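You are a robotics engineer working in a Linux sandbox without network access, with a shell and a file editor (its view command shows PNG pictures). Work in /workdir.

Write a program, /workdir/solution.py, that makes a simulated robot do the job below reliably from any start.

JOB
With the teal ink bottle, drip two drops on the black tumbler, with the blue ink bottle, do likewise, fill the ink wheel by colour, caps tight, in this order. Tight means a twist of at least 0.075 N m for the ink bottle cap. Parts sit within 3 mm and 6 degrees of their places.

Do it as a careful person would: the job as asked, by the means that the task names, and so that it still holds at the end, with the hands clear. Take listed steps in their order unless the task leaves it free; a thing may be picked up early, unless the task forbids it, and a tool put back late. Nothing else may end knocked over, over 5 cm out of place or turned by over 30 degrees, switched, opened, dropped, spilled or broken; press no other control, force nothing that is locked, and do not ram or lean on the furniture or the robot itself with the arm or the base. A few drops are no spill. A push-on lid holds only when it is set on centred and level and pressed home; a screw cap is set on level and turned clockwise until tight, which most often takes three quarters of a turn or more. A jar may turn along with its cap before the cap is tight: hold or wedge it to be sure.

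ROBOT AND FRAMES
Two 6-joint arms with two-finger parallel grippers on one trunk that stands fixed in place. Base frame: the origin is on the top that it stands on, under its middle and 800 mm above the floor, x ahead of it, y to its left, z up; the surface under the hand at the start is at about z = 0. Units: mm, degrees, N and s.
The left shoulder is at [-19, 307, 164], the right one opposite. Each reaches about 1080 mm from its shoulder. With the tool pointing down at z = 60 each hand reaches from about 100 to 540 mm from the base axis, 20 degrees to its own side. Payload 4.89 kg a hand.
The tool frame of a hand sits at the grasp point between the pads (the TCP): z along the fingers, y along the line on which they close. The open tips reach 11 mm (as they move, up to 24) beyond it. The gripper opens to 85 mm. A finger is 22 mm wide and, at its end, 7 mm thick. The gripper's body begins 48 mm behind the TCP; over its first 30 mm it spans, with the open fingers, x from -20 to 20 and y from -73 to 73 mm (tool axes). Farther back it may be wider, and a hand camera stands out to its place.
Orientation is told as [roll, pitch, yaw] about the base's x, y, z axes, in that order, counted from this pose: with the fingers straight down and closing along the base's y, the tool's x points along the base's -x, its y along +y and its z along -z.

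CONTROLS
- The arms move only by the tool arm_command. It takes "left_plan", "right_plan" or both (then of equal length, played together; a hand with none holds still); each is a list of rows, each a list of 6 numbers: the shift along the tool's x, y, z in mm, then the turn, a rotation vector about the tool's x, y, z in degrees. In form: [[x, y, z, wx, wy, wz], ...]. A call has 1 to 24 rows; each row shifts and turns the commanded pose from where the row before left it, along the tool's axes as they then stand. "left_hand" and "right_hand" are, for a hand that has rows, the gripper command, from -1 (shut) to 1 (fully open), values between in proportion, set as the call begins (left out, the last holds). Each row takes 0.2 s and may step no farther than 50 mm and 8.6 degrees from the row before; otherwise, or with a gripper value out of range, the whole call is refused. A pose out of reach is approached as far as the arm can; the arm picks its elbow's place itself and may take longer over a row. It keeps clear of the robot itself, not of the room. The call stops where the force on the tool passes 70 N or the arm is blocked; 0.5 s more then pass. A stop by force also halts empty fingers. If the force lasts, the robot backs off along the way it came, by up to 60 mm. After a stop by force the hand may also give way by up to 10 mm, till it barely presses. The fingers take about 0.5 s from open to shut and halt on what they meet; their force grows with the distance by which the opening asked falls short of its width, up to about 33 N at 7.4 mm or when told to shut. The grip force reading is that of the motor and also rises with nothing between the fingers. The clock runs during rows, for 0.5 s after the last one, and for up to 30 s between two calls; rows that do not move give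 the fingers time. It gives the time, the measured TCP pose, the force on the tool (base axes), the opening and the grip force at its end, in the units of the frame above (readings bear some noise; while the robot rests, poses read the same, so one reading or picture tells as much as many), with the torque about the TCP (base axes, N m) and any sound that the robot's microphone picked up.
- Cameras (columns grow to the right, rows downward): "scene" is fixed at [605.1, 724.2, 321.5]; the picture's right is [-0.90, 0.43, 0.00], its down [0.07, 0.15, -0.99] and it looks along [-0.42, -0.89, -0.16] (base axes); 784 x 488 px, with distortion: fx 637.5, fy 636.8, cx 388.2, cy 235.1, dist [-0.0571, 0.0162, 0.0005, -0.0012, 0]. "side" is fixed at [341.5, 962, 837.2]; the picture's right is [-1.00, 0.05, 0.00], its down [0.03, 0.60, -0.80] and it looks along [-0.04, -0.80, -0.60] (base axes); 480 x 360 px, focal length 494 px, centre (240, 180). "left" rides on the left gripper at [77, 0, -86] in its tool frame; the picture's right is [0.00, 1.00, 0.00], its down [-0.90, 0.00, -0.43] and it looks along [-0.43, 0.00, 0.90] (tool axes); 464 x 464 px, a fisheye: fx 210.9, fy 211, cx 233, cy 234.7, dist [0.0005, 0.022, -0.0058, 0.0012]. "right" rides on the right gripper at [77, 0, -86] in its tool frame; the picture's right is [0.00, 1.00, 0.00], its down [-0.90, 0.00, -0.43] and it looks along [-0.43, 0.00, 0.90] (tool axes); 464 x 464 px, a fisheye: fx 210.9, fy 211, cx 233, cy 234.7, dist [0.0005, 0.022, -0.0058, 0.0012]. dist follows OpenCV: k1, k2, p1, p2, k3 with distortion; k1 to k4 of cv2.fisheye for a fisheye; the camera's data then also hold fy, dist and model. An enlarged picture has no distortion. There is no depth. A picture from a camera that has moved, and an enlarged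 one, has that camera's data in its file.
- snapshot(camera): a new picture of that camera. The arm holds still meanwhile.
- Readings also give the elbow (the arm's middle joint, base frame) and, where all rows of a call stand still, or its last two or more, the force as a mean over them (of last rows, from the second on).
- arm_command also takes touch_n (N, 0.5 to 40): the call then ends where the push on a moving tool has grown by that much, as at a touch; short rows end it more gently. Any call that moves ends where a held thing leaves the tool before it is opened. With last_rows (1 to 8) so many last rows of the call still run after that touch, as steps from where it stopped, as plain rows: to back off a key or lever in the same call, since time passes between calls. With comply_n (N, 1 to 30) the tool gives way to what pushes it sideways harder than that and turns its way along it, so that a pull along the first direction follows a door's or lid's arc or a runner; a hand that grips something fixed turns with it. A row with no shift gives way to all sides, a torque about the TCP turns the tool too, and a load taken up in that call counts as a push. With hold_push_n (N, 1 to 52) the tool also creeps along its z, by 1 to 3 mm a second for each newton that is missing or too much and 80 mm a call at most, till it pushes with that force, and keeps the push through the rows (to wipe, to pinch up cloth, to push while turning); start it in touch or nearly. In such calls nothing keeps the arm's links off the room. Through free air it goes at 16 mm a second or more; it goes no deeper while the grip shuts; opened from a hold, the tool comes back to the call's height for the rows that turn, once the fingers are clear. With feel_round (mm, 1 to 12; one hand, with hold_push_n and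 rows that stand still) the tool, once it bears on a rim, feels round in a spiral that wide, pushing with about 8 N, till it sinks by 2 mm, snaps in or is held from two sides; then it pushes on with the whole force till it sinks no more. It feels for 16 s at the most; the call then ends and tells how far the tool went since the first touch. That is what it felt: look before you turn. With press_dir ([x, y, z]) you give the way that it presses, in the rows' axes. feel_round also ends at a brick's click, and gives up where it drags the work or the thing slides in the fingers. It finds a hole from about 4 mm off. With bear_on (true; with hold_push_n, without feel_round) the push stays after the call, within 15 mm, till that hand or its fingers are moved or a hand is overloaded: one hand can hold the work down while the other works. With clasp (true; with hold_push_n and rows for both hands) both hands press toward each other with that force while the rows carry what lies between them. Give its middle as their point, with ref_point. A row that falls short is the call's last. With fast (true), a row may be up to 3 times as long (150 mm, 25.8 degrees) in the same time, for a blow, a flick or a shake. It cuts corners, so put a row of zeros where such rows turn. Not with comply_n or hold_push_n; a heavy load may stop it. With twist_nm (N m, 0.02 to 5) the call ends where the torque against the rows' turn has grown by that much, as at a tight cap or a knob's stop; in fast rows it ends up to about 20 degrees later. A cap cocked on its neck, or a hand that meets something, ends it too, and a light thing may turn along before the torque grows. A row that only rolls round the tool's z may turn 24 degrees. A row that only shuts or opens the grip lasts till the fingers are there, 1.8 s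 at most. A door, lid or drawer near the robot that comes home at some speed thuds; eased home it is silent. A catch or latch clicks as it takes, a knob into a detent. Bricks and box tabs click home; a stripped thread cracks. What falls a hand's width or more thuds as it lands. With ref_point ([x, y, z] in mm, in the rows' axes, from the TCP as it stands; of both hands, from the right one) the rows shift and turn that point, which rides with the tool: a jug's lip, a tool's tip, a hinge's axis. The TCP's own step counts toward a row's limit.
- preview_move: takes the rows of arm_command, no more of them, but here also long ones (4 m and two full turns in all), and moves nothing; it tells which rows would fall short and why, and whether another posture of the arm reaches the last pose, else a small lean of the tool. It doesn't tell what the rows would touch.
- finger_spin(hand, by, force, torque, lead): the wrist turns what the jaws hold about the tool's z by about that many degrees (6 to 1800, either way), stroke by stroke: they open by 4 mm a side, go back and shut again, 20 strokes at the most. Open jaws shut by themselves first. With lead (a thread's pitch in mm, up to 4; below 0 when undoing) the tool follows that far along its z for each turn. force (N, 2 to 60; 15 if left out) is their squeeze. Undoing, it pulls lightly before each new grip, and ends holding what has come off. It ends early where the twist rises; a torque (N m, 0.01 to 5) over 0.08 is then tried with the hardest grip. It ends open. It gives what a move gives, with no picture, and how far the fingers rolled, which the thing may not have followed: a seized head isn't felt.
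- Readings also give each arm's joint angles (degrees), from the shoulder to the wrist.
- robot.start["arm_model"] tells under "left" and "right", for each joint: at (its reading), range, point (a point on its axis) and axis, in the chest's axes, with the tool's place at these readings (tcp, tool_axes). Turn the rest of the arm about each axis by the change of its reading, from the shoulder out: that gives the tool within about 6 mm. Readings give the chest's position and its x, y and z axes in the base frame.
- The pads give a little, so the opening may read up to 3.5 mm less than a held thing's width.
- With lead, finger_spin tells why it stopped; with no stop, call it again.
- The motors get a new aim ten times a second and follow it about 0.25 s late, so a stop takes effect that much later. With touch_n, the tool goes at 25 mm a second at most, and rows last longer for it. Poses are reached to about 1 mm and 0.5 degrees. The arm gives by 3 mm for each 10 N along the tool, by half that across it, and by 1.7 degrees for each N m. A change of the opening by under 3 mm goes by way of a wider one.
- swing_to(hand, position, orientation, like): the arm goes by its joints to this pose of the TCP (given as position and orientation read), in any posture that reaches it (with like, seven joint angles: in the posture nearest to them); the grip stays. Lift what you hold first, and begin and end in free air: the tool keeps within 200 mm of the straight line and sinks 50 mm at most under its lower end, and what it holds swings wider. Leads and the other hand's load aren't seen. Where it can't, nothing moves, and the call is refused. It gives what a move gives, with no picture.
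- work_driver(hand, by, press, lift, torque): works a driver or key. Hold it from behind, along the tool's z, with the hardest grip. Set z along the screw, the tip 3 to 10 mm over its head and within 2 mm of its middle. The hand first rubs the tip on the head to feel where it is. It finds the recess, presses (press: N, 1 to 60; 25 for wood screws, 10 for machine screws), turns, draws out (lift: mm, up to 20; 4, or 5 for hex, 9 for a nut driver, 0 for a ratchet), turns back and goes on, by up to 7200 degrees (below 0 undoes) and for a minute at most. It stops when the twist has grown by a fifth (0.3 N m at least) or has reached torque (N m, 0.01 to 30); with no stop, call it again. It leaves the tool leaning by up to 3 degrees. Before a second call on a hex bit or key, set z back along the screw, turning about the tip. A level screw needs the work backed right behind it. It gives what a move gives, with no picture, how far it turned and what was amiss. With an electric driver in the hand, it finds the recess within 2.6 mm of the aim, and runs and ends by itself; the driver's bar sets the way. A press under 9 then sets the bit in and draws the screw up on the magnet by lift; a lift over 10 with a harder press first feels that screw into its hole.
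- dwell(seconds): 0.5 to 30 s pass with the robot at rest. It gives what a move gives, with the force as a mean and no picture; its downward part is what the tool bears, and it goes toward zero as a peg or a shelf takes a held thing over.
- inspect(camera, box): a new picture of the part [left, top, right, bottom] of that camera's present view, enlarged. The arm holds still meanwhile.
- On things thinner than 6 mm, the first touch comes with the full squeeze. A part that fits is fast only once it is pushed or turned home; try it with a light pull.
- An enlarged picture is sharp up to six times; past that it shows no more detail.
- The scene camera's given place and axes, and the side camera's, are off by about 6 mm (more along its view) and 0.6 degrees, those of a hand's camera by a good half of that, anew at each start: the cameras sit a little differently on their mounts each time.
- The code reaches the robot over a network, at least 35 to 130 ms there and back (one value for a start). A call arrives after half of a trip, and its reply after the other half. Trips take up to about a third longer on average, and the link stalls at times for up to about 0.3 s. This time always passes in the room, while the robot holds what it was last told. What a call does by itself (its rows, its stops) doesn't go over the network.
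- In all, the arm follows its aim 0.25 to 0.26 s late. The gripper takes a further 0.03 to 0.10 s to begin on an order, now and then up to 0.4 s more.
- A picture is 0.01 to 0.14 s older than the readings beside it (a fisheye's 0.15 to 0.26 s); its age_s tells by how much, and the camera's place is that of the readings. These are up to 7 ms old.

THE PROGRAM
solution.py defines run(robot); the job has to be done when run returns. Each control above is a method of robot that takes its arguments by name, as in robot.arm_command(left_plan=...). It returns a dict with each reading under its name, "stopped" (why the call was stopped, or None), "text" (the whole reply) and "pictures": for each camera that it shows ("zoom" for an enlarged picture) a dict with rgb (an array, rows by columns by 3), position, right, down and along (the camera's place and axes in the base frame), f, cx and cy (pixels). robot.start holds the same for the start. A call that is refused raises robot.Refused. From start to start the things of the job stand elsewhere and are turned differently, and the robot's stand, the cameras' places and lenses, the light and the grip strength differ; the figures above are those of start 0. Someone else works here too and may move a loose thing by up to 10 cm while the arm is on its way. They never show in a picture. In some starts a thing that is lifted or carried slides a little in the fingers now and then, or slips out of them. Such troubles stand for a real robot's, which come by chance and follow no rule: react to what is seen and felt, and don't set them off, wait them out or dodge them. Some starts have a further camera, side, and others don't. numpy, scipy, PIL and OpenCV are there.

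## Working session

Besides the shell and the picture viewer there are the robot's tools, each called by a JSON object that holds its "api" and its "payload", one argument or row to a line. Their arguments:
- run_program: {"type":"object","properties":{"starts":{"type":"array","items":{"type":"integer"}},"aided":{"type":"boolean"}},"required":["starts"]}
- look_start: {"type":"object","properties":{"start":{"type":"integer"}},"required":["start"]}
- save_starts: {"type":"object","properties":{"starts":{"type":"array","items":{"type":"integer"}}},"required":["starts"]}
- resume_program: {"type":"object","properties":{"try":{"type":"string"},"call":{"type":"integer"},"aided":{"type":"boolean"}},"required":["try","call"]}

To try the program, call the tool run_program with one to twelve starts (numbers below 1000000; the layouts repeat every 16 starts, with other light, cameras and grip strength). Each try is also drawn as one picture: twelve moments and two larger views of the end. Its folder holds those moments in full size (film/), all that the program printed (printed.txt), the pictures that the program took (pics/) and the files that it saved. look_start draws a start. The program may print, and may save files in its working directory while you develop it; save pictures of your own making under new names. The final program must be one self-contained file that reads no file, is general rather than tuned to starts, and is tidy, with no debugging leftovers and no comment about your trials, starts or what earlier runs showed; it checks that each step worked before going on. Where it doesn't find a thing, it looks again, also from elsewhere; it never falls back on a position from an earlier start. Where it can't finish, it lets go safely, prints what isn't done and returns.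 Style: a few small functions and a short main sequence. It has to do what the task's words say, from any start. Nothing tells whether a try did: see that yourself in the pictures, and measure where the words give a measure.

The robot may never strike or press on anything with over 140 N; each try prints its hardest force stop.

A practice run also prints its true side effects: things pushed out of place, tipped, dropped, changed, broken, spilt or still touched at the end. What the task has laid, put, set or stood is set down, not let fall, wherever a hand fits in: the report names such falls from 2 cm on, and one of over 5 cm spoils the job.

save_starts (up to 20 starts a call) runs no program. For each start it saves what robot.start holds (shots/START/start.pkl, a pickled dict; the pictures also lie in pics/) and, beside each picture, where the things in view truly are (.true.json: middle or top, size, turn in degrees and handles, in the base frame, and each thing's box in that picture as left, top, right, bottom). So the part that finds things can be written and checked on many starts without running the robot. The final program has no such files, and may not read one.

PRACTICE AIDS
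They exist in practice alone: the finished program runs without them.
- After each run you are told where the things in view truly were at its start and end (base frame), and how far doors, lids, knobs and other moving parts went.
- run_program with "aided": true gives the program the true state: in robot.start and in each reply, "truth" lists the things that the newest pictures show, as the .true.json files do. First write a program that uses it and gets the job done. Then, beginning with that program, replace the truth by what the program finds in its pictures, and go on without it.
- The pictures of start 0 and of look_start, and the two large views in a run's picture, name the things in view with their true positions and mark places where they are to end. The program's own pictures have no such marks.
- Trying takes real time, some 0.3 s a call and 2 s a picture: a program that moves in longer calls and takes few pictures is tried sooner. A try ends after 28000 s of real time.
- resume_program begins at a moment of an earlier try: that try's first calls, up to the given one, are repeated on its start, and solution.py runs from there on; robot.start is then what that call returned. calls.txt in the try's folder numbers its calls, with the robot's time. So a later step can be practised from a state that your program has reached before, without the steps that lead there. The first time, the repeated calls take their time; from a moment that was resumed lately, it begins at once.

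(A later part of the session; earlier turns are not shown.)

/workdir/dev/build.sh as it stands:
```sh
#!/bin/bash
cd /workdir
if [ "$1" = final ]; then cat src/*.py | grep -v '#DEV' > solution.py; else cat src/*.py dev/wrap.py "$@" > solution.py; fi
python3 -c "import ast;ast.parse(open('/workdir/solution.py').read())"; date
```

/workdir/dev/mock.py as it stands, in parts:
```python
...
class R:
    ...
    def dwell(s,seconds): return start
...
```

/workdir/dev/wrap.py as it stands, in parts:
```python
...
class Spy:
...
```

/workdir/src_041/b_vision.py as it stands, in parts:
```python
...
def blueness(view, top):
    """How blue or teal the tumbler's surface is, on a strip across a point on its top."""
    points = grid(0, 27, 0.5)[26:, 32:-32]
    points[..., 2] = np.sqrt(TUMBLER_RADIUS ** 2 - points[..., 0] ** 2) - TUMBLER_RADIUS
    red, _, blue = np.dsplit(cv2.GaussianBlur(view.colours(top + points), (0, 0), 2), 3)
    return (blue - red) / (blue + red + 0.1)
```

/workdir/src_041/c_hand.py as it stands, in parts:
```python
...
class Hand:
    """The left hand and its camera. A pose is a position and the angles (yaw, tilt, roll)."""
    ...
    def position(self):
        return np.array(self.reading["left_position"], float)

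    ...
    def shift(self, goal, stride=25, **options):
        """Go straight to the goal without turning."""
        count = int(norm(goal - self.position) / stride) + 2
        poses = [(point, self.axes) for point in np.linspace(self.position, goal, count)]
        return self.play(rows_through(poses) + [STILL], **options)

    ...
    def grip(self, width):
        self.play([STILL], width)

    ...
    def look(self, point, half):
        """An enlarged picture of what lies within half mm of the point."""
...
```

View /workdir/view/a.png

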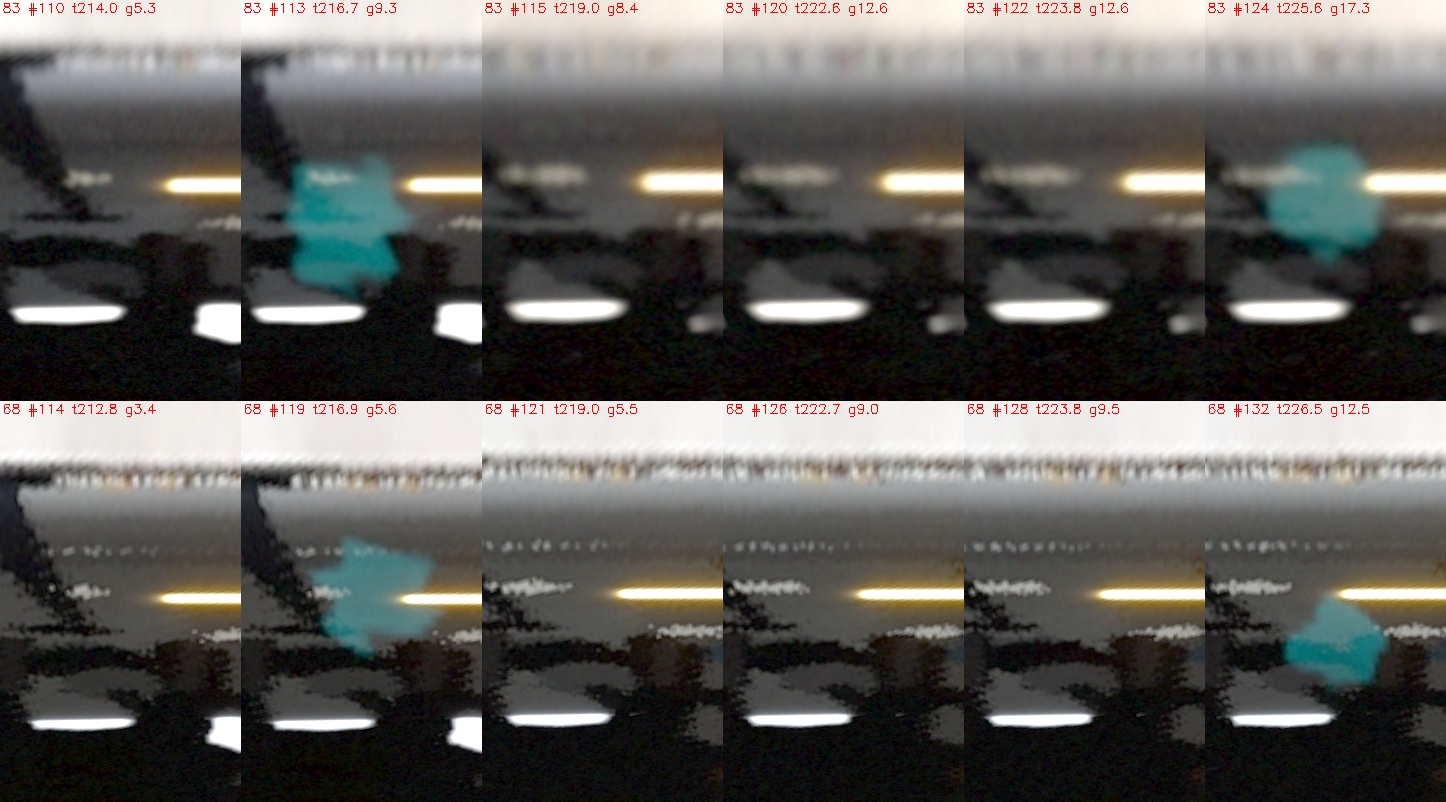

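```bash
cd /workdir && cat > dev/t42.py <<'E'
import re,glob,numpy as np
R=[]
for d in sorted(glob.glob('runs/03[0-9]_*')+glob.glob('runs/04[1-9]_*')):
    try: L=open(d+'/log.txt').readlines()
    except Exception: continue
    gmax=max([float(x) for l in L for x in re.findall(r' g (\S+)',l)] or [0])
    seq=[];out=[]
    for l in L:
        m=re.search(r'plan=1 hand=(\S+) t (\S+) \[.*?\] \[\s*(\S+)\s+(\S+).*? w (\S+) g (\S+)',l)
        if m and float(m[4])<-60: seq.append((float(m[1]),float(m[6]),float(m[2])))
        m=re.search(r'plan=3 t (\S+) \[.*?\] \[\s*(\S+)\s+(\S+).*? w (\S+) g (\S+)',l)
        if m and float(m[3])<-60: seq=[(26,float(m[5]),float(m[1]))]
        if l.startswith('blot') and float(l.split()[1])>0.15 and seq:
            hi=seq[-1][1]; lo=[g for _,g,_ in seq if g<hi-1.3]; lo=np.mean(lo[-2:]) if lo else np.nan
            out.append((lo,hi,seq[-1][0]))
    for k in range(0,len(out)-1,2):
        (a,b,o1),(c,e,o2)=out[k:k+2]; R.append((gmax,a,b,c,e,o1,o2,d[5:]+' '+str(k)))
for r in sorted(R): print('%.0f  T1 %.1f-%.1f  T2 %.1f-%.1f  open %.1f %.1f %s'%r,' dT %.1f..%.1f'%(r[3]-r[2],r[4]-r[1]))
E
python3 dev/t42.py
```

```text
20  T1 8.0-9.9  T2 11.7-14.9  open 23.5 21.0 039_start63 0  dT 1.8..7.0
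20  T1 7.3-9.7  T2 11.8-16.0  open 23.1 20.6 041_start92 2  dT 2.1..8.7
20  T1 7.8-9.7  T2 11.7-15.3  open 23.0 20.5 041_start92 0  dT 2.0..7.6
22  T1 5.8-8.3  T2 10.8-13.1  open 24.0 22.5 032_start67 0  dT 2.4..7.3
22  T1 6.1-7.6  T2 10.7-12.9  open 24.0 22.5 032_start67 2  dT 3.1..6.8
22  T1 6.2-8.5  T2 10.9-12.7  open 24.0 22.5 035_start67 0  dT 2.4..6.4
22  T1 6.5-8.1  T2 10.4-12.4  open 24.0 22.5 035_start67 2  dT 2.3..5.9
23  T1 2.8-4.3  T2 10.4-12.6  open 25.5 22.5 039_start67 0  dT 6.1..9.8
23  T1 6.7-8.7  T2 10.8-12.5  open 24.0 22.5 039_start67 2  dT 2.1..5.8
23  T1 6.1-8.6  T2 10.8-13.5  open 24.0 22.0 031_start49 2  dT 2.2..7.4
23  T1 8.9-10.9  T2 13.1-17.7  open 22.9 20.4 031_start49 0  dT 2.2..8.8
24  T1 6.2-8.3  T2 11.0-12.7  open 24.0 22.0 032_start49 2  dT 2.7..6.5
24  T1 6.6-8.2  T2 10.9-13.4  open 23.6 22.1 032_start49 0  dT 2.7..6.8
24  T1 6.7-8.8  T2 11.2-14.0  open 23.7 21.7 031_start60 0  dT 2.4..7.3
24  T1 7.1-9.4  T2 11.3-13.8  open 23.5 21.5 031_start60 2  dT 1.9..6.8
25  T1 6.8-8.6  T2 11.3-14.0  open 23.5 21.5 031_start47 0  dT 2.8..7.2
25  T1 6.9-9.1  T2 11.6-14.1  open 23.5 21.5 031_start47 2  dT 2.5..7.2
25  T1 6.7-9.6  T2 12.1-14.6  open 24.1 22.1 035_start45 0  dT 2.5..7.9
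26  T1 6.4-9.9  T2 12.1-14.9  open 24.1 22.1 031_start48 0  dT 2.2..8.5
26  T1 6.7-9.6  T2 11.9-14.9  open 24.0 22.0 039_start45 0  dT 2.3..8.2
26  T1 6.8-10.0  T2 11.9-14.9  open 24.0 22.0 031_start45 2  dT 1.9..8.2
26  T1 7.1-9.3  T2 12.1-14.7  open 24.0 22.0 031_start48 2  dT 2.8..7.6
26  T1 7.2-9.6  T2 12.1-14.9  open 23.5 22.0 031_start59 0  dT 2.5..7.7
26  T1 7.2-9.5  T2 12.1-14.4  open 24.1 22.1 031_start45 0  dT 2.6..7.2
26  T1 7.3-9.7  T2 12.2-14.7  open 24.1 22.1 039_start45 2  dT 2.5..7.3
26  T1 7.5-9.6  T2 12.2-14.7  open 23.5 22.0 031_start59 2  dT 2.7..7.1
26  T1 6.5-9.0  T2 11.9-14.8  open 24.5 23.0 031_start51 2  dT 2.9..8.3
26  T1 7.0-9.5  T2 12.1-14.6  open 24.5 23.0 031_start51 0  dT 2.6..7.6
26  T1 7.3-9.2  T2 12.4-14.8  open 24.0 22.5 032_start45 2  dT 3.2..7.5
26  T1 7.7-9.3  T2 9.4-12.0  open 23.8 23.3 032_start45 0  dT 0.1..4.3
28  T1 5.0-7.6  T2 10.4-13.6  open 24.5 22.0 031_start44 2  dT 2.8..8.6
28  T1 6.8-10.0  T2 10.1-13.3  open 23.5 22.5 031_start44 0  dT 0.1..6.5
28  T1 7.3-11.2  T2 10.6-13.4  open 24.0 23.5 035_start50 2  dT -0.6..6.1
28  T1 7.3-10.9  T2 10.4-13.1  open 24.0 23.0 035_start50 0  dT -0.5..5.8
28  T1 7.8-10.1  T2 10.6-13.7  open 24.0 23.0 039_start50 2  dT 0.5..5.9
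28  T1 7.8-10.7  T2 10.6-13.9  open 24.0 23.0 039_start50 0  dT -0.1..6.2
29  T1 7.5-10.8  T2 11.1-14.0  open 24.5 23.5 031_start58 2  dT 0.3..6.5
29  T1 7.5-10.7  T2 10.4-13.4  open 24.0 23.5 031_start58 0  dT -0.2..5.9
29  T1 5.0-7.6  T2 10.6-14.0  open 24.8 23.5 032_start58 2  dT 3.0..9.0
29  T1 7.5-10.8  T2 10.8-13.6  open 24.0 23.5 032_start58 0  dT 0.0..6.1
30  T1 7.7-10.9  T2 11.5-14.0  open 23.5 22.5 041_start79 0  dT 0.6..6.3
30  T1 8.3-10.6  T2 11.1-14.0  open 23.5 22.5 041_start79 2  dT 0.5..5.7
31  T1 7.7-10.9  T2 11.2-14.5  open 24.0 23.0 035_start54 0  dT 0.3..6.8
31  T1 8.0-11.6  T2 11.3-14.3  open 24.0 22.5 035_start54 2  dT -0.3..6.4
31  T1 8.1-11.1  T2 11.7-14.9  open 24.0 23.0 032_start52 0  dT 0.6..6.8
31  T1 8.3-11.5  T2 11.5-14.3  open 23.5 23.0 032_start52 2  dT 0.0..6.0
31  T1 8.3-10.9  T2 11.6-14.2  open 23.1 22.1 032_start55 2  dT 0.7..5.8
31  T1 8.4-11.4  T2 11.4-14.2  open 23.1 22.1 032_start55 0  dT 0.0..5.8
32  T1 3.7-8.4  T2 11.7-15.5  open 25.3 23.3 039_start57 0  dT 3.3..11.8
32  T1 8.4-11.9  T2 12.3-15.6  open 24.1 23.1 039_start57 2  dT 0.4..7.2
34  T1 3.5-8.2  T2 12.6-15.4  open 25.0 22.5 041_start74 2  dT 4.4..11.9
34  T1 4.4-8.4  T2 13.0-16.4  open 25.0 22.5 041_start74 0  dT 4.6..12.0
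34  T1 3.0-5.6  T2 9.1-12.5  open 25.3 23.3 041_start68 0  dT 3.5..9.4
34  T1 4.8-9.6  T2 12.8-15.7  open 23.8 22.5 041_start68 2  dT 3.2..10.8
34  T1 5.7-8.8  T2 9.2-12.7  open 24.3 23.3 032_start39 2  dT 0.4..7.0
34  T1 6.4-9.9  T2 9.2-12.8  open 24.5 23.5 032_start39 0  dT -0.8..6.4
35  T1 3.2-6.6  T2 9.1-13.3  open 25.3 23.3 031_start39 2  dT 2.5..10.2
35  T1 4.2-7.1  T2 9.4-12.4  open 25.1 23.1 031_start39 0  dT 2.3..8.2
37  T1 3.1-6.2  T2 9.7-14.0  open 25.5 23.5 039_start62 2  dT 3.5..10.9
37  T1 3.7-6.0  T2 10.3-13.5  open 25.5 23.5 039_start62 0  dT 4.3..9.8
38  T1 4.6-7.4  T2 10.8-13.8  open 25.3 23.8 041_start77 2  dT 3.3..9.2
38  T1 6.7-9.8  T2 9.7-14.2  open 24.5 24.0 041_start77 0  dT -0.1..7.5
38  T1 5.8-9.4  T2 9.6-14.0  open 25.5 24.5 035_start56 2  dT 0.2..8.2
38  T1 6.5-9.8  T2 10.2-13.9  open 24.8 24.3 035_start56 0  dT 0.3..7.5
38  T1 3.5-7.2  T2 10.6-14.9  open 25.5 23.5 031_start46 0  dT 3.4..11.4
38  T1 4.3-10.2  T2 9.9-14.3  open 24.9 23.4 031_start46 2  dT -0.3..10.0
40  T1 4.2-10.5  T2 11.4-15.2  open 25.3 23.8 041_start71 2  dT 0.9..10.9
40  T1 5.0-10.1  T2 10.4-14.8  open 25.1 24.1 041_start71 0  dT 0.3..9.9
41  T1 3.5-6.8  T2 7.0-10.7  open 25.5 24.5 031_start43 0  dT 0.2..7.2
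41  T1 4.5-7.7  T2 11.1-15.3  open 25.3 23.3 031_start43 2  dT 3.4..10.8
42  T1 4.2-10.9  T2 12.4-16.4  open 25.3 23.8 035_start76 0  dT 1.5..12.1
42  T1 5.1-10.8  T2 12.6-16.3  open 25.1 23.6 035_start76 2  dT 1.8..11.2
42  T1 4.0-10.9  T2 12.0-15.5  open 25.3 23.8 039_start76 2  dT 1.1..11.5
42  T1 7.5-11.9  T2 11.6-16.1  open 25.0 24.0 039_start76 0  dT -0.3..8.7
43  T1 4.8-7.8  T2 11.5-16.7  open 25.3 23.3 041_start65 2  dT 3.7..11.9
43  T1 7.1-11.1  T2 11.1-15.8  open 24.5 23.5 041_start65 0  dT 0.0..8.7
44  T1 6.2-9.1  T2 8.9-15.5  open 25.4 24.4 035_start53 2  dT -0.2..9.2
44  T1 7.8-11.9  T2 11.6-16.5  open 25.0 24.0 035_start53 0  dT -0.3..8.7
44  T1 3.2-8.1  T2 7.9-12.1  open 25.5 24.5 039_start61 0  dT -0.2..8.9
44  T1 7.3-11.8  T2 12.2-16.1  open 24.5 23.5 039_start61 2  dT 0.4..8.8
44  T1 4.5-7.3  T2 11.9-17.2  open 25.5 23.5 035_start61 0  dT 4.6..12.7
44  T1 4.7-9.3  T2 12.6-17.3  open 25.5 24.0 041_start83 0  dT 3.3..12.6
44  T1 8.0-12.2  T2 12.2-16.9  open 24.5 24.0 041_start83 2  dT 0.1..8.9
45  T1 4.7-7.9  T2 12.2-16.8  open 25.3 23.3 032_start61 2  dT 4.3..12.2
45  T1 7.3-12.1  T2 11.8-17.2  open 24.5 23.5 032_start61 0  dT -0.3..9.8
```

```bash
cd /workdir && ls runs | tr '\n' ' '; echo; ls dev; for d in runs/00[0-9]_* runs/01[0-9]_*; do echo "$d $(wc -l < $d/printed.txt) $(wc -l < $d/solution.py) $(wc -l < $d/calls.txt)"; done | head -40; cat dev/x2.py dev/x3.py
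```

```text
002_start2 003_start2 005_start2 006_start2 007_start2 008_start2 009_start2 010_start2 011_start2 012_start2 013_start2 014_start2 015_start2 016_start2 017_start2 018_start12 018_start16 018_start2 019_start2 020_start17 020_start28 021_start18 022_start18 023_start32 023_start33 023_start35 023_start44 024_start33 025_start34 025_start36 025_start37 025_start38 025_start40 025_start41 025_start42 025_start43 026_start42 027_start42 028_start42 029_start42 030_start42 031_start39 031_start43 031_start44 031_start45 031_start46 031_start47 031_start48 031_start49 031_start51 031_start58 031_start59 031_start60 032_start39 032_start45 032_start49 032_start52 032_start55 032_start58 032_start61 032_start67 033_start61 034_start67 035_start45 035_start50 035_start53 035_start54 035_start56 035_start61 035_start67 035_start76 036_start54 037_start54 038_start54 039_start45 039_start50 039_start57 039_start61 039_start62 039_start63 039_start67 039_start76 040_start63 041_start65 041_start68 041_start71 041_start74 041_start77 041_start79 041_start83 041_start92 
bright.py
build.sh
cal.py
cal2.py
cam.py
cams2.py
e20.py
e21.py
e22.py
e23.py
e24.py
e25.py
e26.py
e27.py
e28.py
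ed.py
kin.py
last.sh
lib0.py
mock.py
mont.py
moved.py
off.py
show.py
sm.sh
summ.py
summ2.py
surveys.pkl
t1.py
t10.py
t11.py
t12.py
t13.py
t14.py
t15.py
t16.py
t17.py
t18.py
t19.py
t2.py
t20.py
t21.py
t22.py
t23.py
t24.py
t25.py
t26.py
t27.py
t28.py
t29.py
t3.py
t30.py
t31.py
t32.py
t33.py
t4.py
t40.py
t41.py
t42.py
t5.py
t6.py
t7.py
t8.py
t9.py
unused.py
vis.py
wrap.py
x1.py
x2.py
x3.py
zoom.py
runs/002_start2   
runs/003_start2 35 54 12
runs/005_start2 4 89 8
runs/006_start2 11 102 18
runs/007_start2 17 97 25
runs/008_start2 12 96 32
runs/009_start2 48 92 49
runs/010_start2 7 100 38
runs/011_start2 13 94 42
runs/012_start2 20 94 20
runs/013_start2 19 91 49
runs/014_start2 24 99 32
runs/015_start2 61 101 82
runs/016_start2 15 93 34
runs/017_start2 19 94 56
runs/018_start12 18 108 48
runs/018_start16 18 108 48
runs/018_start2 18 108 47
runs/019_start2 18 98 35
def restore(robot, mount, wheel, uncapped, seated=COLOURS):
    robot = Spy(robot)
    st = dict(robot.dwell(seconds=0.5)); st['pictures'] = robot.snapshot(camera='left')['pictures']
    st['arm_model'] = {'left': {'point': [[60, 420, 0]]}, 'right': {'point': [[60, -420, 0]]}}
    robot.start = st
    hand, bench = Hand(robot), Bench(st)
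    hand.mount = np.array(mount); bench.wheel = np.array(wheel)
    near, far = bench.tumbler = [np.array([350., 20, 96]), np.array([350., 245, 96])]
    bench.fixtures += [[*point, TUMBLER_RADIUS] for point in np.linspace(near, far, 10)[1:]]
    bench.wells = np.arange(9)
    hand.grip(85)
    v = locate_wheel(hand, bench)
    bench.wells = np.array([apart(rim_centres(bench.wheel), np.array(w) + bench.wheel[:2] - [416, -200]).argmin() if 0 else norm(rim_centres(bench.wheel)[:, :2] - (np.array(w) + bench.wheel[:2] - [416, -200]), axis=1).argmin() for w in [(374,-165),(408,-145),(446,-152),(471,-182),(471,-221),(446,-251),(408,-257),(374,-238),(361,-201)]])
    bench.drops = ['teal'] * 2 + ['blue'] * 2; bench.uncapped = list(uncapped)
    bench.seated = {c: Thing('open' if c in uncapped else 'capped', bench.well(c), UP, c) for c in seated}
    return robot, hand, bench
def loop(robot, hand, bench, n=3, job=None):
    for attempt in range(n):
        try:
            survey(hand, bench, 10 * spiral(attempt)); (job or work)(hand, bench); break
        except (Trouble, robot.Refused) as trouble:
            print("Trouble:", trouble); log("TROUBLE", trouble); let_go(hand, bench)
def run(robot):
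    robot, hand, bench = restore(robot, MOUNT, [415., -200, 20], ['teal','blue'], [])
    def job(hand, bench):
        for c in ('blue','pink'): seat(hand, bench, c)
    loop(robot, hand, bench, 2, job)
MOUNT=[-2.06,0.41,-7.79,-0.07,0.34,0.24]bash: runs/002_start2/printed.txt: No such file or directory
bash: runs/002_start2/solution.py: No such file or directory
bash: runs/002_start2/calls.txt: No such file or directory
```

```bash
cd /workdir && for r in 009 013 014 015; do echo == $r; cut -c1-150 runs/${r}_start2/printed.txt | head -64 | awk 'NR<=64' | tail -40; done | cut -c1-130 | head -90; tail -22 runs/009_start2/solution.py
```

```text
== 009
left_width: 27.9
left_grip_force: 24.2
left_joint angles: [17.4, 40.6, 0.0, 78.3, 23.3, 72.8, -169.4]
left_elbow: [325.8, 329.4, 485.0]
right_position: [-73.4, -382.9, 577.7]
right_orientation: [0.1, 0.0, 59.8]
right_force: [1.5, -0.2, 0.6]
right_mean force: [0.0, 0.06, 0.37]
right_moment: [-0.01, -0.01, -0.02]
right_width: 85.3
right_grip_force: 0.2
right_joint angles: [61.0, -44.9, 0.0, 70.2, 25.3, 89.9, 1.2]
right_elbow: [-90.4, -677.6, 467.1]
left joints allow a turn about the tool's z of: [0.0, -340.0]
chest position: [0.1, 0.0, 164.1]
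chest axes: [[1.0, 0.0, 0.0], [0.0, 1.0, 0.0], [0.0, 0.0, 1.0]]
left t 39.8 aim [361. 110. 220.] at [361.1, 110.3, 220.4] [-113.6, -76.6, -67.1] F [0.1, -0.2, 0.2] M [0.01, 0.01, 0.02] w 26.6 g 
time_s: 39.8
left_position: [361.1, 110.3, 220.4]
left_orientation: [-113.6, -76.6, -67.1]
left_force: [0.1, -0.2, 0.2]
left_mean force: [0.15, 0.22, -0.2]
left_moment: [0.01, 0.01, 0.02]
left_width: 26.6
left_grip_force: 0.0
left_joint angles: [17.4, 40.6, 0.0, 78.3, 23.3, 72.8, -169.4]
left_elbow: [325.8, 329.4, 485.0]
right_position: [-73.4, -382.9, 577.7]
right_orientation: [0.1, 0.0, 59.8]
right_force: [-0.8, 0.8, -0.2]
right_mean force: [-0.26, 0.18, 0.25]
right_moment: [-0.03, 0.0, 0.02]
right_width: 85.3
right_grip_force: 0.0
right_joint angles: [61.0, -44.9, 0.0, 70.2, 25.3, 89.9, 1.2]
right_elbow: [-90.4, -677.6, 467.1]
left joints allow a turn about the tool's z of: [0.0, -340.0]
chest position: [0.1, 0.0, 164.1]
chest axes: [[1.0, 0.0, 0.0], [0.0, 1.0, 0.0], [0.0, 0.0, 1.0]]
[{'name': 'teal ink bottle', 'centre': [245.0, 114.0, 14.0], 'size': [29.0, 29.0, 86.0], 'yaw': 114.0, 'tilt': 91, 'foot_top_z': [
== 013
0 24.5 0.8 27.9 14.8
1 24.25 0.9 27.9 15.3
2 24.0 0.8 27.9 15.0
3 23.75 0.7 27.9 14.8
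4 23.5 0.8 27.9 19.1
5 23.25 0.9 27.9 19.6
6 23.0 1.2 27.9 24.1
7 22.75 0.9 27.9 23.9
8 22.5 0.8 27.9 23.3
9 22.25 0.7 27.9 23.1
10 22.0 0.8 27.9 23.6
11 21.75 0.7 27.9 23.5
12 21.5 0.8 27.9 31.2
13 21.25 0.9 27.9 31.0
14 21.0 0.7 27.9 30.9
15 20.75 0.8 27.9 31.2
16 20.5 1.3 27.9 39.3
17 20.25 0.8 27.9 39.0
18 20.0 0.8 27.9 38.9
== 014
left t 21.8 aim [ 180. -166.   60.] at [180.0, -165.7, 59.6] [0.3, -0.1, 59.9] F [-0.2, 0.3, 0.5] M [0.03, 0.03, -0.02] w 34.3 g 0
left t 23.1 aim [ 180. -166.   26.] at [180.1, -165.8, 26.2] [0.3, -0.1, 59.8] F [-0.3, 0.7, 0.4] M [0.06, -0.01, 0.02] w 34.3 g 0
left t 24.1 aim [ 180. -166.   26.] at [180.1, -165.8, 26.1] [0.2, -0.1, 59.8] F [0.2, -0.7, 0.1] M [0.03, -0.02, 0.01] w 22.1 g 4
left t 27.1 aim [330.  -55.6 116. ] at [330.9, -56.1, 116.3] [-0.3, -0.3, 109.7] F [-1.3, 0.2, -0.6] M [-0.01, 0.0, 0.01] w 22.1 g
    teal ink bottle [330.0, -56.0, 43.0] -141.0 0 [0.0, 86.0]
    ink bottle cap [331.0, -57.0, 107.0] -51.0 0 [90.0, 124.0]
left t 29.7 aim [330.  -55.6  80. ] at [330.6, -56.1, 92.4] [-0.2, -0.3, 109.7] F [-0.2, 0.0, 0.2] M [0.0, 0.03, -0.05] w 22.1 g 3
    teal ink bottle [330.0, -56.0, 43.0] -141.0 0 [0.0, 86.0]
    ink bottle cap [331.0, -57.0, 84.0] -51.0 0 [66.0, 101.0]
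left t 31.9 aim None at [331.6, -56.6, 91.9] [-0.2, -0.2, 49.9] F [0.8, 0.1, 14.0] M [-0.05, -0.1, 0.01] w 22.1 g 40.1 q [46.3, 16
    teal ink bottle [332.0, -57.0, 43.0] -172.0 1 [0.0, 86.0]
    ink bottle cap [331.0, -57.0, 83.0] -110.0 1 [66.0, 101.0]
left t 33.8 aim None at [331.8, -57.6, 92.2] [-0.1, -0.2, -10.2] F [0.1, -0.6, 13.8] M [-0.1, -0.06, 0.05] w 22.1 g 40.0 q [46.3, 
    teal ink bottle [332.0, -58.0, 43.0] 131.0 0 [0.0, 86.0]
    ink bottle cap [331.0, -57.0, 83.0] -170.0 1 [66.0, 101.0]
left t 35.6 aim None at [331.3, -57.4, 92.1] [0.2, -0.2, -70.0] F [0.5, -0.9, 14.5] M [-0.05, 0.08, 0.03] w 22.1 g 40.0 q [46.3, 1
    teal ink bottle [330.0, -58.0, 43.0] 74.0 0 [0.0, 86.0]
    ink bottle cap [331.0, -57.0, 83.0] 130.0 1 [66.0, 101.0]
left t 37.8 aim None at [331.4, -56.6, 92.1] [0.1, -0.2, -130.2] F [-1.3, -0.6, 13.4] M [-0.03, 0.07, 0.01] w 22.1 g 40.0 q [46.1,
    teal ink bottle [330.0, -56.0, 43.0] 18.0 1 [0.0, 86.0]
    ink bottle cap [332.0, -56.0, 83.0] 70.0 1 [66.0, 101.0]
left t 39.7 aim None at [331.5, -56.1, 92.1] [0.1, 0.2, 169.8] F [-2.3, 0.6, 15.1] M [0.13, 0.06, 0.03] w 22.1 g 39.7 q [46.2, 16.
    teal ink bottle [331.0, -56.0, 43.0] -40.0 0 [0.0, 86.0]
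    ink bottle cap [332.0, -57.0, 83.0] 10.0 1 [66.0, 101.0]
== 015
    red ink bottle [375.0, -166.0, 55.0] 56.0 1 [11.0, 98.0]
    ink bottle cap [376.0, -166.0, 85.0] 56.0 1 [68.0, 102.0]
    ink wheel [417.0, -201.0, 13.0] -90.0 0 [0.0, 26.0]
        d=np.array(p)-pic['position']; x,y,z=d@pic['right'],d@pic['down'],d@pic['along']
        if pic.get('model')=='fisheye':
            r=np.hypot(x,y); th=np.arctan2(r,z); x,y=x/r*th,y/r*th
        else: x,y=x/z,y/z
        u,v=pic['cx']+pic['f']*x,pic['cy']+pic['f']*y; h=half/np.linalg.norm(d)*pic['f']
        return s.r.inspect(camera=cam,box=[int(u-h),int(v-h),int(u+h),int(v+h)])
CAMS={}
MODEL= {'left': {'at': [34.92, 28.71, 0.0, 61.97, 90.68, 90.0, 34.91], 'range': [[-170.0, 170.0], [-95.0, 112.0], [0.0, 0.0], [2.0, 164.0], [-66.0, 273.0], [-170.0, 170.0], [-175.0, 175.0]], 'point': [[60.0, 420.0, 0.0], [-19.0, 306.8, 0.0], [-19.0, 306.8, 0.0], [223.4, 297.4, 372.8], [544.8, 73.0, 368.2], [472.1, -31.1, 368.2], [554.1, -88.4, 268.2]], 'axis': [[0.0, 0.0, -1.0], [0.5724, 0.82, 0.0], [0.0, 0.0, 0.0], [0.5724, 0.82, 0.0], [-0.5724, -0.82, 0.0], [0.82, -0.5724, 0.0], [0.0, 0.0001, 1.0]], 'slides': [False, False, False, False, False, False, False], 'tcp': [554.1, -88.4, 126.1], 'tool_axes': [[-1.0, 0.0002, 0.0], [0.0002, 1.0, -0.0001], [0.0, -0.0001, -1.0]]}, 'right': {'at': [-30.26, -18.49, 0.0, 105.3, 86.83, 89.98, -30.22], 'range': [[-170.0, 170.0], [-95.0, 112.0], [0.0, 0.0], [2.0, 164.0], [-66.0, 273.0], [-170.0, 170.0], [-175.0, 175.0]], 'point': [[60.0, -420.0, 0.0], [129.5, -300.8, 0.0], [129.5, -300.8, 0.0], [-52.9, -346.0, 403.1], [285.2, -543.2, 424.9], [349.1, -433.5, 424.9], [435.6, -483.9, 325.0]], 'axis': [[0.0, 0.0, 1.0], [0.5039, 0.8638, 0.0], [0.0, 0.0, 0.0], [0.5039, 0.8638, 0.0], [-0.5039, -0.8638, 0.0],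 [-0.8638, 0.5039, -0.0004], [0.0005, 0.0002, -1.0]], 'slides': [False, False, False, False, False, False, False], 'tcp': [435.7, -483.9, 182.9], 'tool_axes': [[-1.0, 0.0007, -0.0005], [0.0007, 1.0, 0.0002], [0.0005, 0.0002, -1.0]]}}
def aim(az,tilt,roll=0):
    return rot(Z,az)@rot([0,1,0],-tilt)@rpy([0,0,180])@rot(Z,roll)
CAMS.update( {'scene': {'position': [131.4, 983.9, 626.1], 'right': [-0.9975, -0.0712, 0.0], 'down': [-0.0289, 0.4052, -0.9138], 'along': [0.065, -0.9115, -0.4062], 'f': 637.5, 'cx': 388.2, 'cy': 235.1, 'fy': 636.8, 'dist': [-0.0571, 0.0162, 0.0005, -0.0012, 0.0], 'model': 'radial', 'age_s': 0.049}, 'side': {'position': [627.6, -294.3, 834.3], 'right': [0.3822, 0.9241, 0.0], 'down': [0.7847, -0.3245, -0.5281], 'along': [-0.488, 0.2018, -0.8492], 'f': 488.3, 'cx': 240.0, 'cy': 180.0, 'age_s': 0.043}} )
import time
def run(robot):
    b=Bot(robot)
    b.move('left',[361,110,220])
    p,R=b.pose('left'); tip=p+R@[60,0,-19]
    b.grip('left',23.1); print(b.last['text'])
    for i in range(22):
        r=b.zoom('left',tip,22); time.sleep(0.1)
    b.grip('left',26.3); print(b.last['text'])
    r=robot.snapshot(camera='left'); print(b.truth('teal',r),b.truth('black',r))
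    b.zoom('scene',[350,120,120],70)
```

```bash
cd /workdir && cat > dev/x4.py <<'E'
def setup(robot):
    robot = Spy(robot)
    st = dict(robot.dwell(seconds=0.5)); st['pictures'] = robot.snapshot(camera='left')['pictures']
    robot.start = st
    return robot, Hand(robot)
def force(hand, n=3):
    return np.mean([hand.robot.dwell(seconds=0.5)['left_grip_force'] for _ in range(n)])
def top_of(hand): return np.array([350, hand.position[1] + 11, 133.5])
def run(robot):
    robot, hand = setup(robot)
    opening = 26.2; last = force(hand)
    for level_ in range(9):
        top = top_of(hand); before = blueness(hand.look(top, 40), top)
        while opening > 17:
            opening -= 0.2; hand.grip(opening)
            if hand.squeeze > last + 1.2: break
        else: break
        g0 = hand.squeeze
        d = (blueness(hand.look(top, 40), top) - before)[..., 0]
        g = force(hand)
        d2 = (blueness(hand.look(top, 40), top) - before)[..., 0]
        print('open %.1f F %.1f -> %.1f (%.1f) blot %.2f a%.0f  later %.2f a%.0f' % (opening, last, g, g0, d.max(), (d > max(.15, d.max() / 2)).sum() / 4, d2.max(), (d2 > max(.15, d2.max() / 2)).sum() / 4))
        hand.shift(hand.position + [0, 20, 0]); last = force(hand)
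E
dev/build.sh dev/x4.py; for r in 039_start67 039_start45 041_start79 041_start83 041_start65 041_start71 039_start76 039_start61; do echo $r $(grep -m1 -E 'plan=3 t .* -6[0-9.]+ +-14' runs/$r/log.txt | cut -c1-12) $(grep -E 'plan=1 hand=2[56]' runs/$r/log.txt | head -4 | grep -o 'hand=[0-9.]*'); done; grep -E ' -6[0-9.]+ +-14|^blot' runs/039_start76/log.txt | cut -c1-190 | sed 's/F \[.*w/w/' | head -60
```

```text
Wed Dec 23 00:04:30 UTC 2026
039_start67 hand=26.0 hand=26.0 hand=25.7 hand=25.5
039_start45 hand=26.0 hand=25.7 hand=25.5 hand=25.2
041_start79 #71 arm_c hand=26.0 hand=25.7 hand=25.5 hand=25.2
041_start83 #109 arm_c hand=26.0 hand=26.0 hand=25.7 hand=25.5
041_start65 #71 arm_c hand=26.0 hand=25.7 hand=25.5 hand=25.2
041_start71 #74 arm_c hand=26.0 hand=25.6 hand=25.4 hand=25.1
039_start76 hand=26.0 hand=25.7 hand=25.5 hand=25.2
039_start61 hand=26.0 hand=25.7 hand=25.5 hand=25.2
  #86 arm_c plan=24 t 143.9 [331.2  50.2 230.8] [ -29.5  -66.5 -149.2] w 28.3 g 4.8 q7 -159.4  
  #87 arm_c plan=2 t 144.8 [331.4  50.3 230.8] [ -29.6  -66.5 -149.1] w 28.3 g 4.8 q7 -159.3  
  #89 arm_c plan=1 hand=25.7 t 146.0 [331.4  50.3 230.8] [ -29.6  -66.5 -149.1] w 28.3 g 5.4 q7 -159.3  
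  #90 arm_c plan=1 hand=25.5 t 146.9 [331.4  50.3 230.7] [ -29.6  -66.5 -149.1] w 28.3 g 7.9 q7 -159.3  
blot 0.02 7.9
  #92 arm_c plan=1 hand=25.2 t 148.1 [331.4  50.3 230.7] [ -29.6  -66.5 -149.1] w 28.3 g 7.0 q7 -159.3  
blot 0.02 7.0
  #94 arm_c plan=1 hand=25.0 t 149.7 [331.4  50.3 230.7] [ -29.6  -66.5 -149.1] w 28.3 g 11.9 q7 -159.3  
blot 0.61 11.9
  #96 arm_c plan=6 t 151.9 [332.7  91.6 234.1] [ -30.1  -67.  -149.2] w 28.3 g 11.6 q7 -161.2  
  #98 arm_c plan=1 hand=24.8 t 153.0 [332.7  91.6 234.1] [ -30.1  -67.  -149.2] w 28.3 g 11.7 q7 -161.2  
  #99 arm_c plan=1 hand=24.5 t 153.8 [332.7  91.6 234.1] [ -30.1  -67.  -149.2] w 28.3 g 11.6 q7 -161.2  
  #100 arm_c plan=1 hand=24.2 t 154.6 [332.7  91.6 234.1] [ -30.1  -67.  -149.2] w 28.3 g 11.6 q7 -161.2  
  #101 arm_c plan=1 hand=24.0 t 155.8 [332.7  91.6 234. ] [ -30.1  -67.  -149.2] w 28.3 g 16.1 q7 -161.2  
blot 0.56 16.1
  #132 arm_c plan=24 t 212.4 [330.4 127.3 231. ] [ -30.2  -66.9 -148.6] w 27.5 g 4.8 q7 -162.2  
  #133 arm_c plan=2 t 213.4 [330.4 127.3 231. ] [ -30.4  -66.9 -148.4] w 27.5 g 4.3 q7 -162.1  
  #135 arm_c plan=1 hand=26.1 t 214.5 [330.4 127.3 231. ] [ -30.4  -66.9 -148.4] w 27.5 g 4.5 q7 -162.1  
  #136 arm_c plan=1 hand=25.8 t 215.3 [330.4 127.3 231. ] [ -30.4  -66.9 -148.4] w 27.5 g 3.5 q7 -162.1  
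  #137 arm_c plan=1 hand=25.6 t 216.0 [330.4 127.3 231. ] [ -30.4  -66.9 -148.4] w 27.5 g 4.5 q7 -162.1  
  #138 arm_c plan=1 hand=25.3 t 216.8 [330.4 127.3 231. ] [ -30.4  -66.9 -148.4] w 27.5 g 10.9 q7 -162.1  
blot 0.5 10.9
  #140 arm_c plan=6 t 218.9 [332.8 168.1 230.2] [ -30.4  -66.9 -148.4] w 27.5 g 10.8 q7 -163.6  
  #142 arm_c plan=1 hand=25.1 t 220.1 [332.8 168.  230.2] [ -30.4  -66.9 -148.4] w 27.5 g 10.8 q7 -163.6  
  #143 arm_c plan=1 hand=24.8 t 220.8 [332.9 168.  230.2] [ -30.4  -66.9 -148.4] w 27.5 g 10.5 q7 -163.6  
  #144 arm_c plan=1 hand=24.6 t 221.6 [332.9 168.  230.2] [ -30.4  -66.9 -148.4] w 27.5 g 10.8 q7 -163.6  
  #145 arm_c plan=1 hand=24.3 t 222.4 [332.9 168.1 230.2] [ -29.1  -67.1 -149.5] w 27.5 g 12.1 q7 -164.1  
blot 0.03 12.1
  #147 arm_c plan=1 hand=24.1 t 223.5 [332.8 168.1 230.2] [ -29.1  -67.1 -149.5] w 27.5 g 11.9 q7 -164.1  
blot 0.03 11.9
  #149 arm_c plan=1 hand=23.8 t 225.2 [332.8 168.1 230.1] [ -29.1  -67.1 -149.5] w 27.5 g 15.5 q7 -164.1  
blot 0.32 15.5
```

```bash
cd /workdir && for r in 039_start67 039_start45 039_start61 041_start92 041_start74; do echo $r $(grep -m2 -E ' -6[0-9.]+ +-14' runs/$r/log.txt | cut -c1-22) ; done
```

```text
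039_start67 #157 arm_c plan=24 t #158 arm_c plan=2 t
039_start45 #84 arm_c plan=24 t #85 arm_c plan=2 t 1
039_start61 #80 arm_c plan=24 t #81 arm_c plan=2 t 1
041_start92 #76 arm_c plan=24 t #77 arm_c plan=3 t 1
041_start74 #71 arm_c plan=24 t #72 arm_c plan=3 t 1
```

{"api": "resume_program", "payload": {
  "try": "041_start79",
  "call": 71
}}

```text
start 79: the program ran to its end; ended at 240 s after 123 calls; force stops 0; side effects: ink teal is still touched; picture: runs/042_start79/film.png
truly, at the start (base frame, mm): teal ink bottle middle [220.0, -217.0, 43.0], turned 179.0 degrees; black tumbler middle [350.0, 135.0, 96.0], turned 0.0 degrees; blue ink bottle middle [174.0, -298.0, 43.0], turned -103.0 degrees; red ink bottle middle [300.0, -164.0, 43.0], turned -71.0 degrees; orange ink bottle middle [293.0, -225.0, 43.0], turned -48.0 degrees; yellow ink bottle middle [348.0, -321.0, 43.0], turned -98.0 degrees; green ink bottle middle [297.0, -340.0, 43.0], turned -109.0 degrees; purple ink bottle middle [246.0, -305.0, 43.0], turned 79.0 degrees; pink ink bottle middle [221.0, -362.0, 43.0], turned 148.0 degrees; white ink bottle middle [207.0, -160.0, 43.0], turned -71.0 degrees; ink bottle cap middle [162.0, -175.0, 17.0], turned -90.0 degrees; ink bottle cap middle [150.0, -234.0, 17.0], turned -84.0 degrees; ink bottle cap middle [246.0, -305.0, 73.0], turned 79.0 degrees; ink bottle cap middle [221.0, -362.0, 73.0], turned 148.0 degrees; ink bottle cap middle [297.0, -340.0, 73.0], turned -109.0 degrees; lid middle [535.0, -180.0, 83.0], turned -65.0 degrees
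truly, at the end (base frame, mm): teal ink bottle middle [336.0, 197.0, 221.0], turned -102.0 degrees; black tumbler middle [350.0, 134.0, 96.0], turned 0.0 degrees; blue ink bottle middle [174.0, -298.0, 43.0], turned -103.0 degrees; red ink bottle middle [300.0, -164.0, 43.0], turned -71.0 degrees; orange ink bottle middle [293.0, -225.0, 43.0], turned -48.0 degrees; yellow ink bottle middle [348.0, -321.0, 43.0], turned -98.0 degrees; green ink bottle middle [297.0, -340.0, 43.0], turned -109.0 degrees; purple ink bottle middle [246.0, -305.0, 43.0], turned 79.0 degrees; pink ink bottle middle [221.0, -362.0, 43.0], turned 148.0 degrees; white ink bottle middle [207.0, -160.0, 43.0], turned -71.0 degrees; ink bottle cap middle [162.0, -175.0, 17.0], turned -90.0 degrees; ink bottle cap middle [150.0, -234.0, 17.0], turned -84.0 degrees; turner arm middle [350.0, 245.0, 96.0], turned 0.0 degrees; drive socket middle [350.0, 403.0, 96.0], turned to 3731.5 degrees (shut 0.0, open 360.0); parchment sheet middle [365.0, 89.0, 1.0], its own corners [[202.0, 272.0, 0.0], [224.0, -112.0, 5.0], [529.0, -94.0, 5.0], [506.0, 290.0, 0.0]], 100% lying open; cup turner middle [350.0, 333.0, 69.0], turned -90.0 degrees
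truly, parts that move: drive socket turns from 0 (shut) to 360 (open) degrees: 335.5 at the start, 335.5 to 3731.5 on the way, 3731.5 at the end
open 25.2 F 4.0 -> 5.2 (5.7) blot 0.02 a0  later 0.01 a0
open 24.6 F 5.4 -> 7.9 (7.8) blot 0.02 a0  later 0.02 a0
open 23.4 F 7.9 -> 11.2 (11.0) blot 0.54 a76  later 0.02 a0
open 22.2 F 11.4 -> 14.0 (13.7) blot 0.51 a85  later 0.02 a0
open 21.8 F 13.8 -> 16.9 (17.2) blot 0.02 a0  later 0.02 a0
open 19.4 F 16.7 -> 22.6 (22.2) blot 0.66 a56  later 0.00 a0
open 18.8 F 22.5 -> 28.4 (28.4) blot 0.52 a48  later 0.02 a0
```

{"api": "resume_program", "payload": {
  "try": "041_start83",
  "call": 109
}}

```text
start 83: the program ran to its end; ended at 321 s after 123 calls; force stops 0; side effects: ink teal is still touched; picture: runs/043_start83/film.png
truly, at the start (base frame, mm): teal ink bottle middle [211.0, -201.0, 43.0], turned -71.0 degrees; black tumbler middle [350.0, 135.0, 96.0], turned 0.0 degrees; blue ink bottle middle [229.0, -267.0, 43.0], turned 103.0 degrees; red ink bottle middle [285.0, -148.0, 43.0], turned -112.0 degrees; orange ink bottle middle [380.0, -323.0, 43.0], turned -82.0 degrees; yellow ink bottle middle [302.0, -270.0, 43.0], turned -87.0 degrees; green ink bottle middle [256.0, -327.0, 43.0], turned -86.0 degrees; purple ink bottle middle [201.0, -318.0, 43.0], turned -85.0 degrees; pink ink bottle middle [186.0, -387.0, 43.0], turned -52.0 degrees; white ink bottle middle [183.0, -105.0, 43.0], turned -110.0 degrees; ink bottle cap middle [162.0, -175.0, 17.0], turned -90.0 degrees; ink bottle cap middle [162.0, -243.0, 17.0], turned -93.0 degrees; white tumbler middle [675.0, -439.0, 285.0], turned -90.0 degrees; pink foam arm middle [675.0, -435.0, 175.0], turned -90.0 degrees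; alcohol spray bottle trigger middle [649.0, -550.0, 180.0], turned to -0.0 degrees (shut 0.0, open 20.0); green foam arm middle [675.0, -326.0, 175.0], turned -90.0 degrees
truly, at the end (base frame, mm): teal ink bottle middle [337.0, 197.0, 224.0], turned -30.0 degrees; black tumbler middle [350.0, 134.0, 96.0], turned 180.0 degrees; blue ink bottle middle [229.0, -267.0, 43.0], turned 103.0 degrees; red ink bottle middle [285.0, -148.0, 43.0], turned -112.0 degrees; orange ink bottle middle [380.0, -323.0, 43.0], turned -82.0 degrees; yellow ink bottle middle [302.0, -270.0, 43.0], turned -87.0 degrees; green ink bottle middle [256.0, -327.0, 43.0], turned -86.0 degrees; purple ink bottle middle [201.0, -318.0, 43.0], turned -85.0 degrees; pink ink bottle middle [186.0, -387.0, 43.0], turned -52.0 degrees; white ink bottle middle [183.0, -105.0, 43.0], turned -110.0 degrees; ink bottle cap middle [162.0, -175.0, 17.0], turned -90.0 degrees; ink bottle cap middle [162.0, -243.0, 17.0], turned -93.0 degrees; turner arm middle [350.0, 245.0, 96.0], turned 180.0 degrees; drive socket middle [350.0, 403.0, 96.0], turned to 4946.6 degrees (shut 0.0, open 360.0); parchment sheet middle [365.0, 89.0, 1.0], its own corners [[202.0, 272.0, 0.0], [224.0, -112.0, 5.0], [529.0, -94.0, 5.0], [506.0, 290.0, 0.0]], 100% lying open; cup turner middle [350.0, 333.0, 69.0], turned -90.0 degrees
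truly, parts that move: alcohol spray bottle trigger turns from 0 (shut) to 20 (open) degrees: -0 at the start, -0 to -0 on the way, -0 at the end; drive socket turns from 0 (shut) to 360 (open) degrees: 631 at the start, 631 to 4946.6 on the way, 4946.6 at the end
open 25.6 F 4.7 -> 7.8 (8.3) blot 0.58 a60  later 0.03 a0
open 24.6 F 7.9 -> 12.2 (12.2) blot 0.04 a0  later 0.03 a0
open 24.0 F 12.4 -> 16.6 (17.0) blot 0.64 a52  later 0.02 a0
open 22.8 F 16.8 -> 21.3 (20.8) blot 0.61 a50  later 0.02 a0
open 22.2 F 21.1 -> 25.8 (25.6) blot 0.51 a68  later 0.04 a0
open 20.0 F 25.8 -> 34.3 (34.5) blot 0.65 a50  later 0.08 a0
open 19.4 F 34.3 -> 42.9 (43.0) blot 0.65 a72  later 0.02 a0
```

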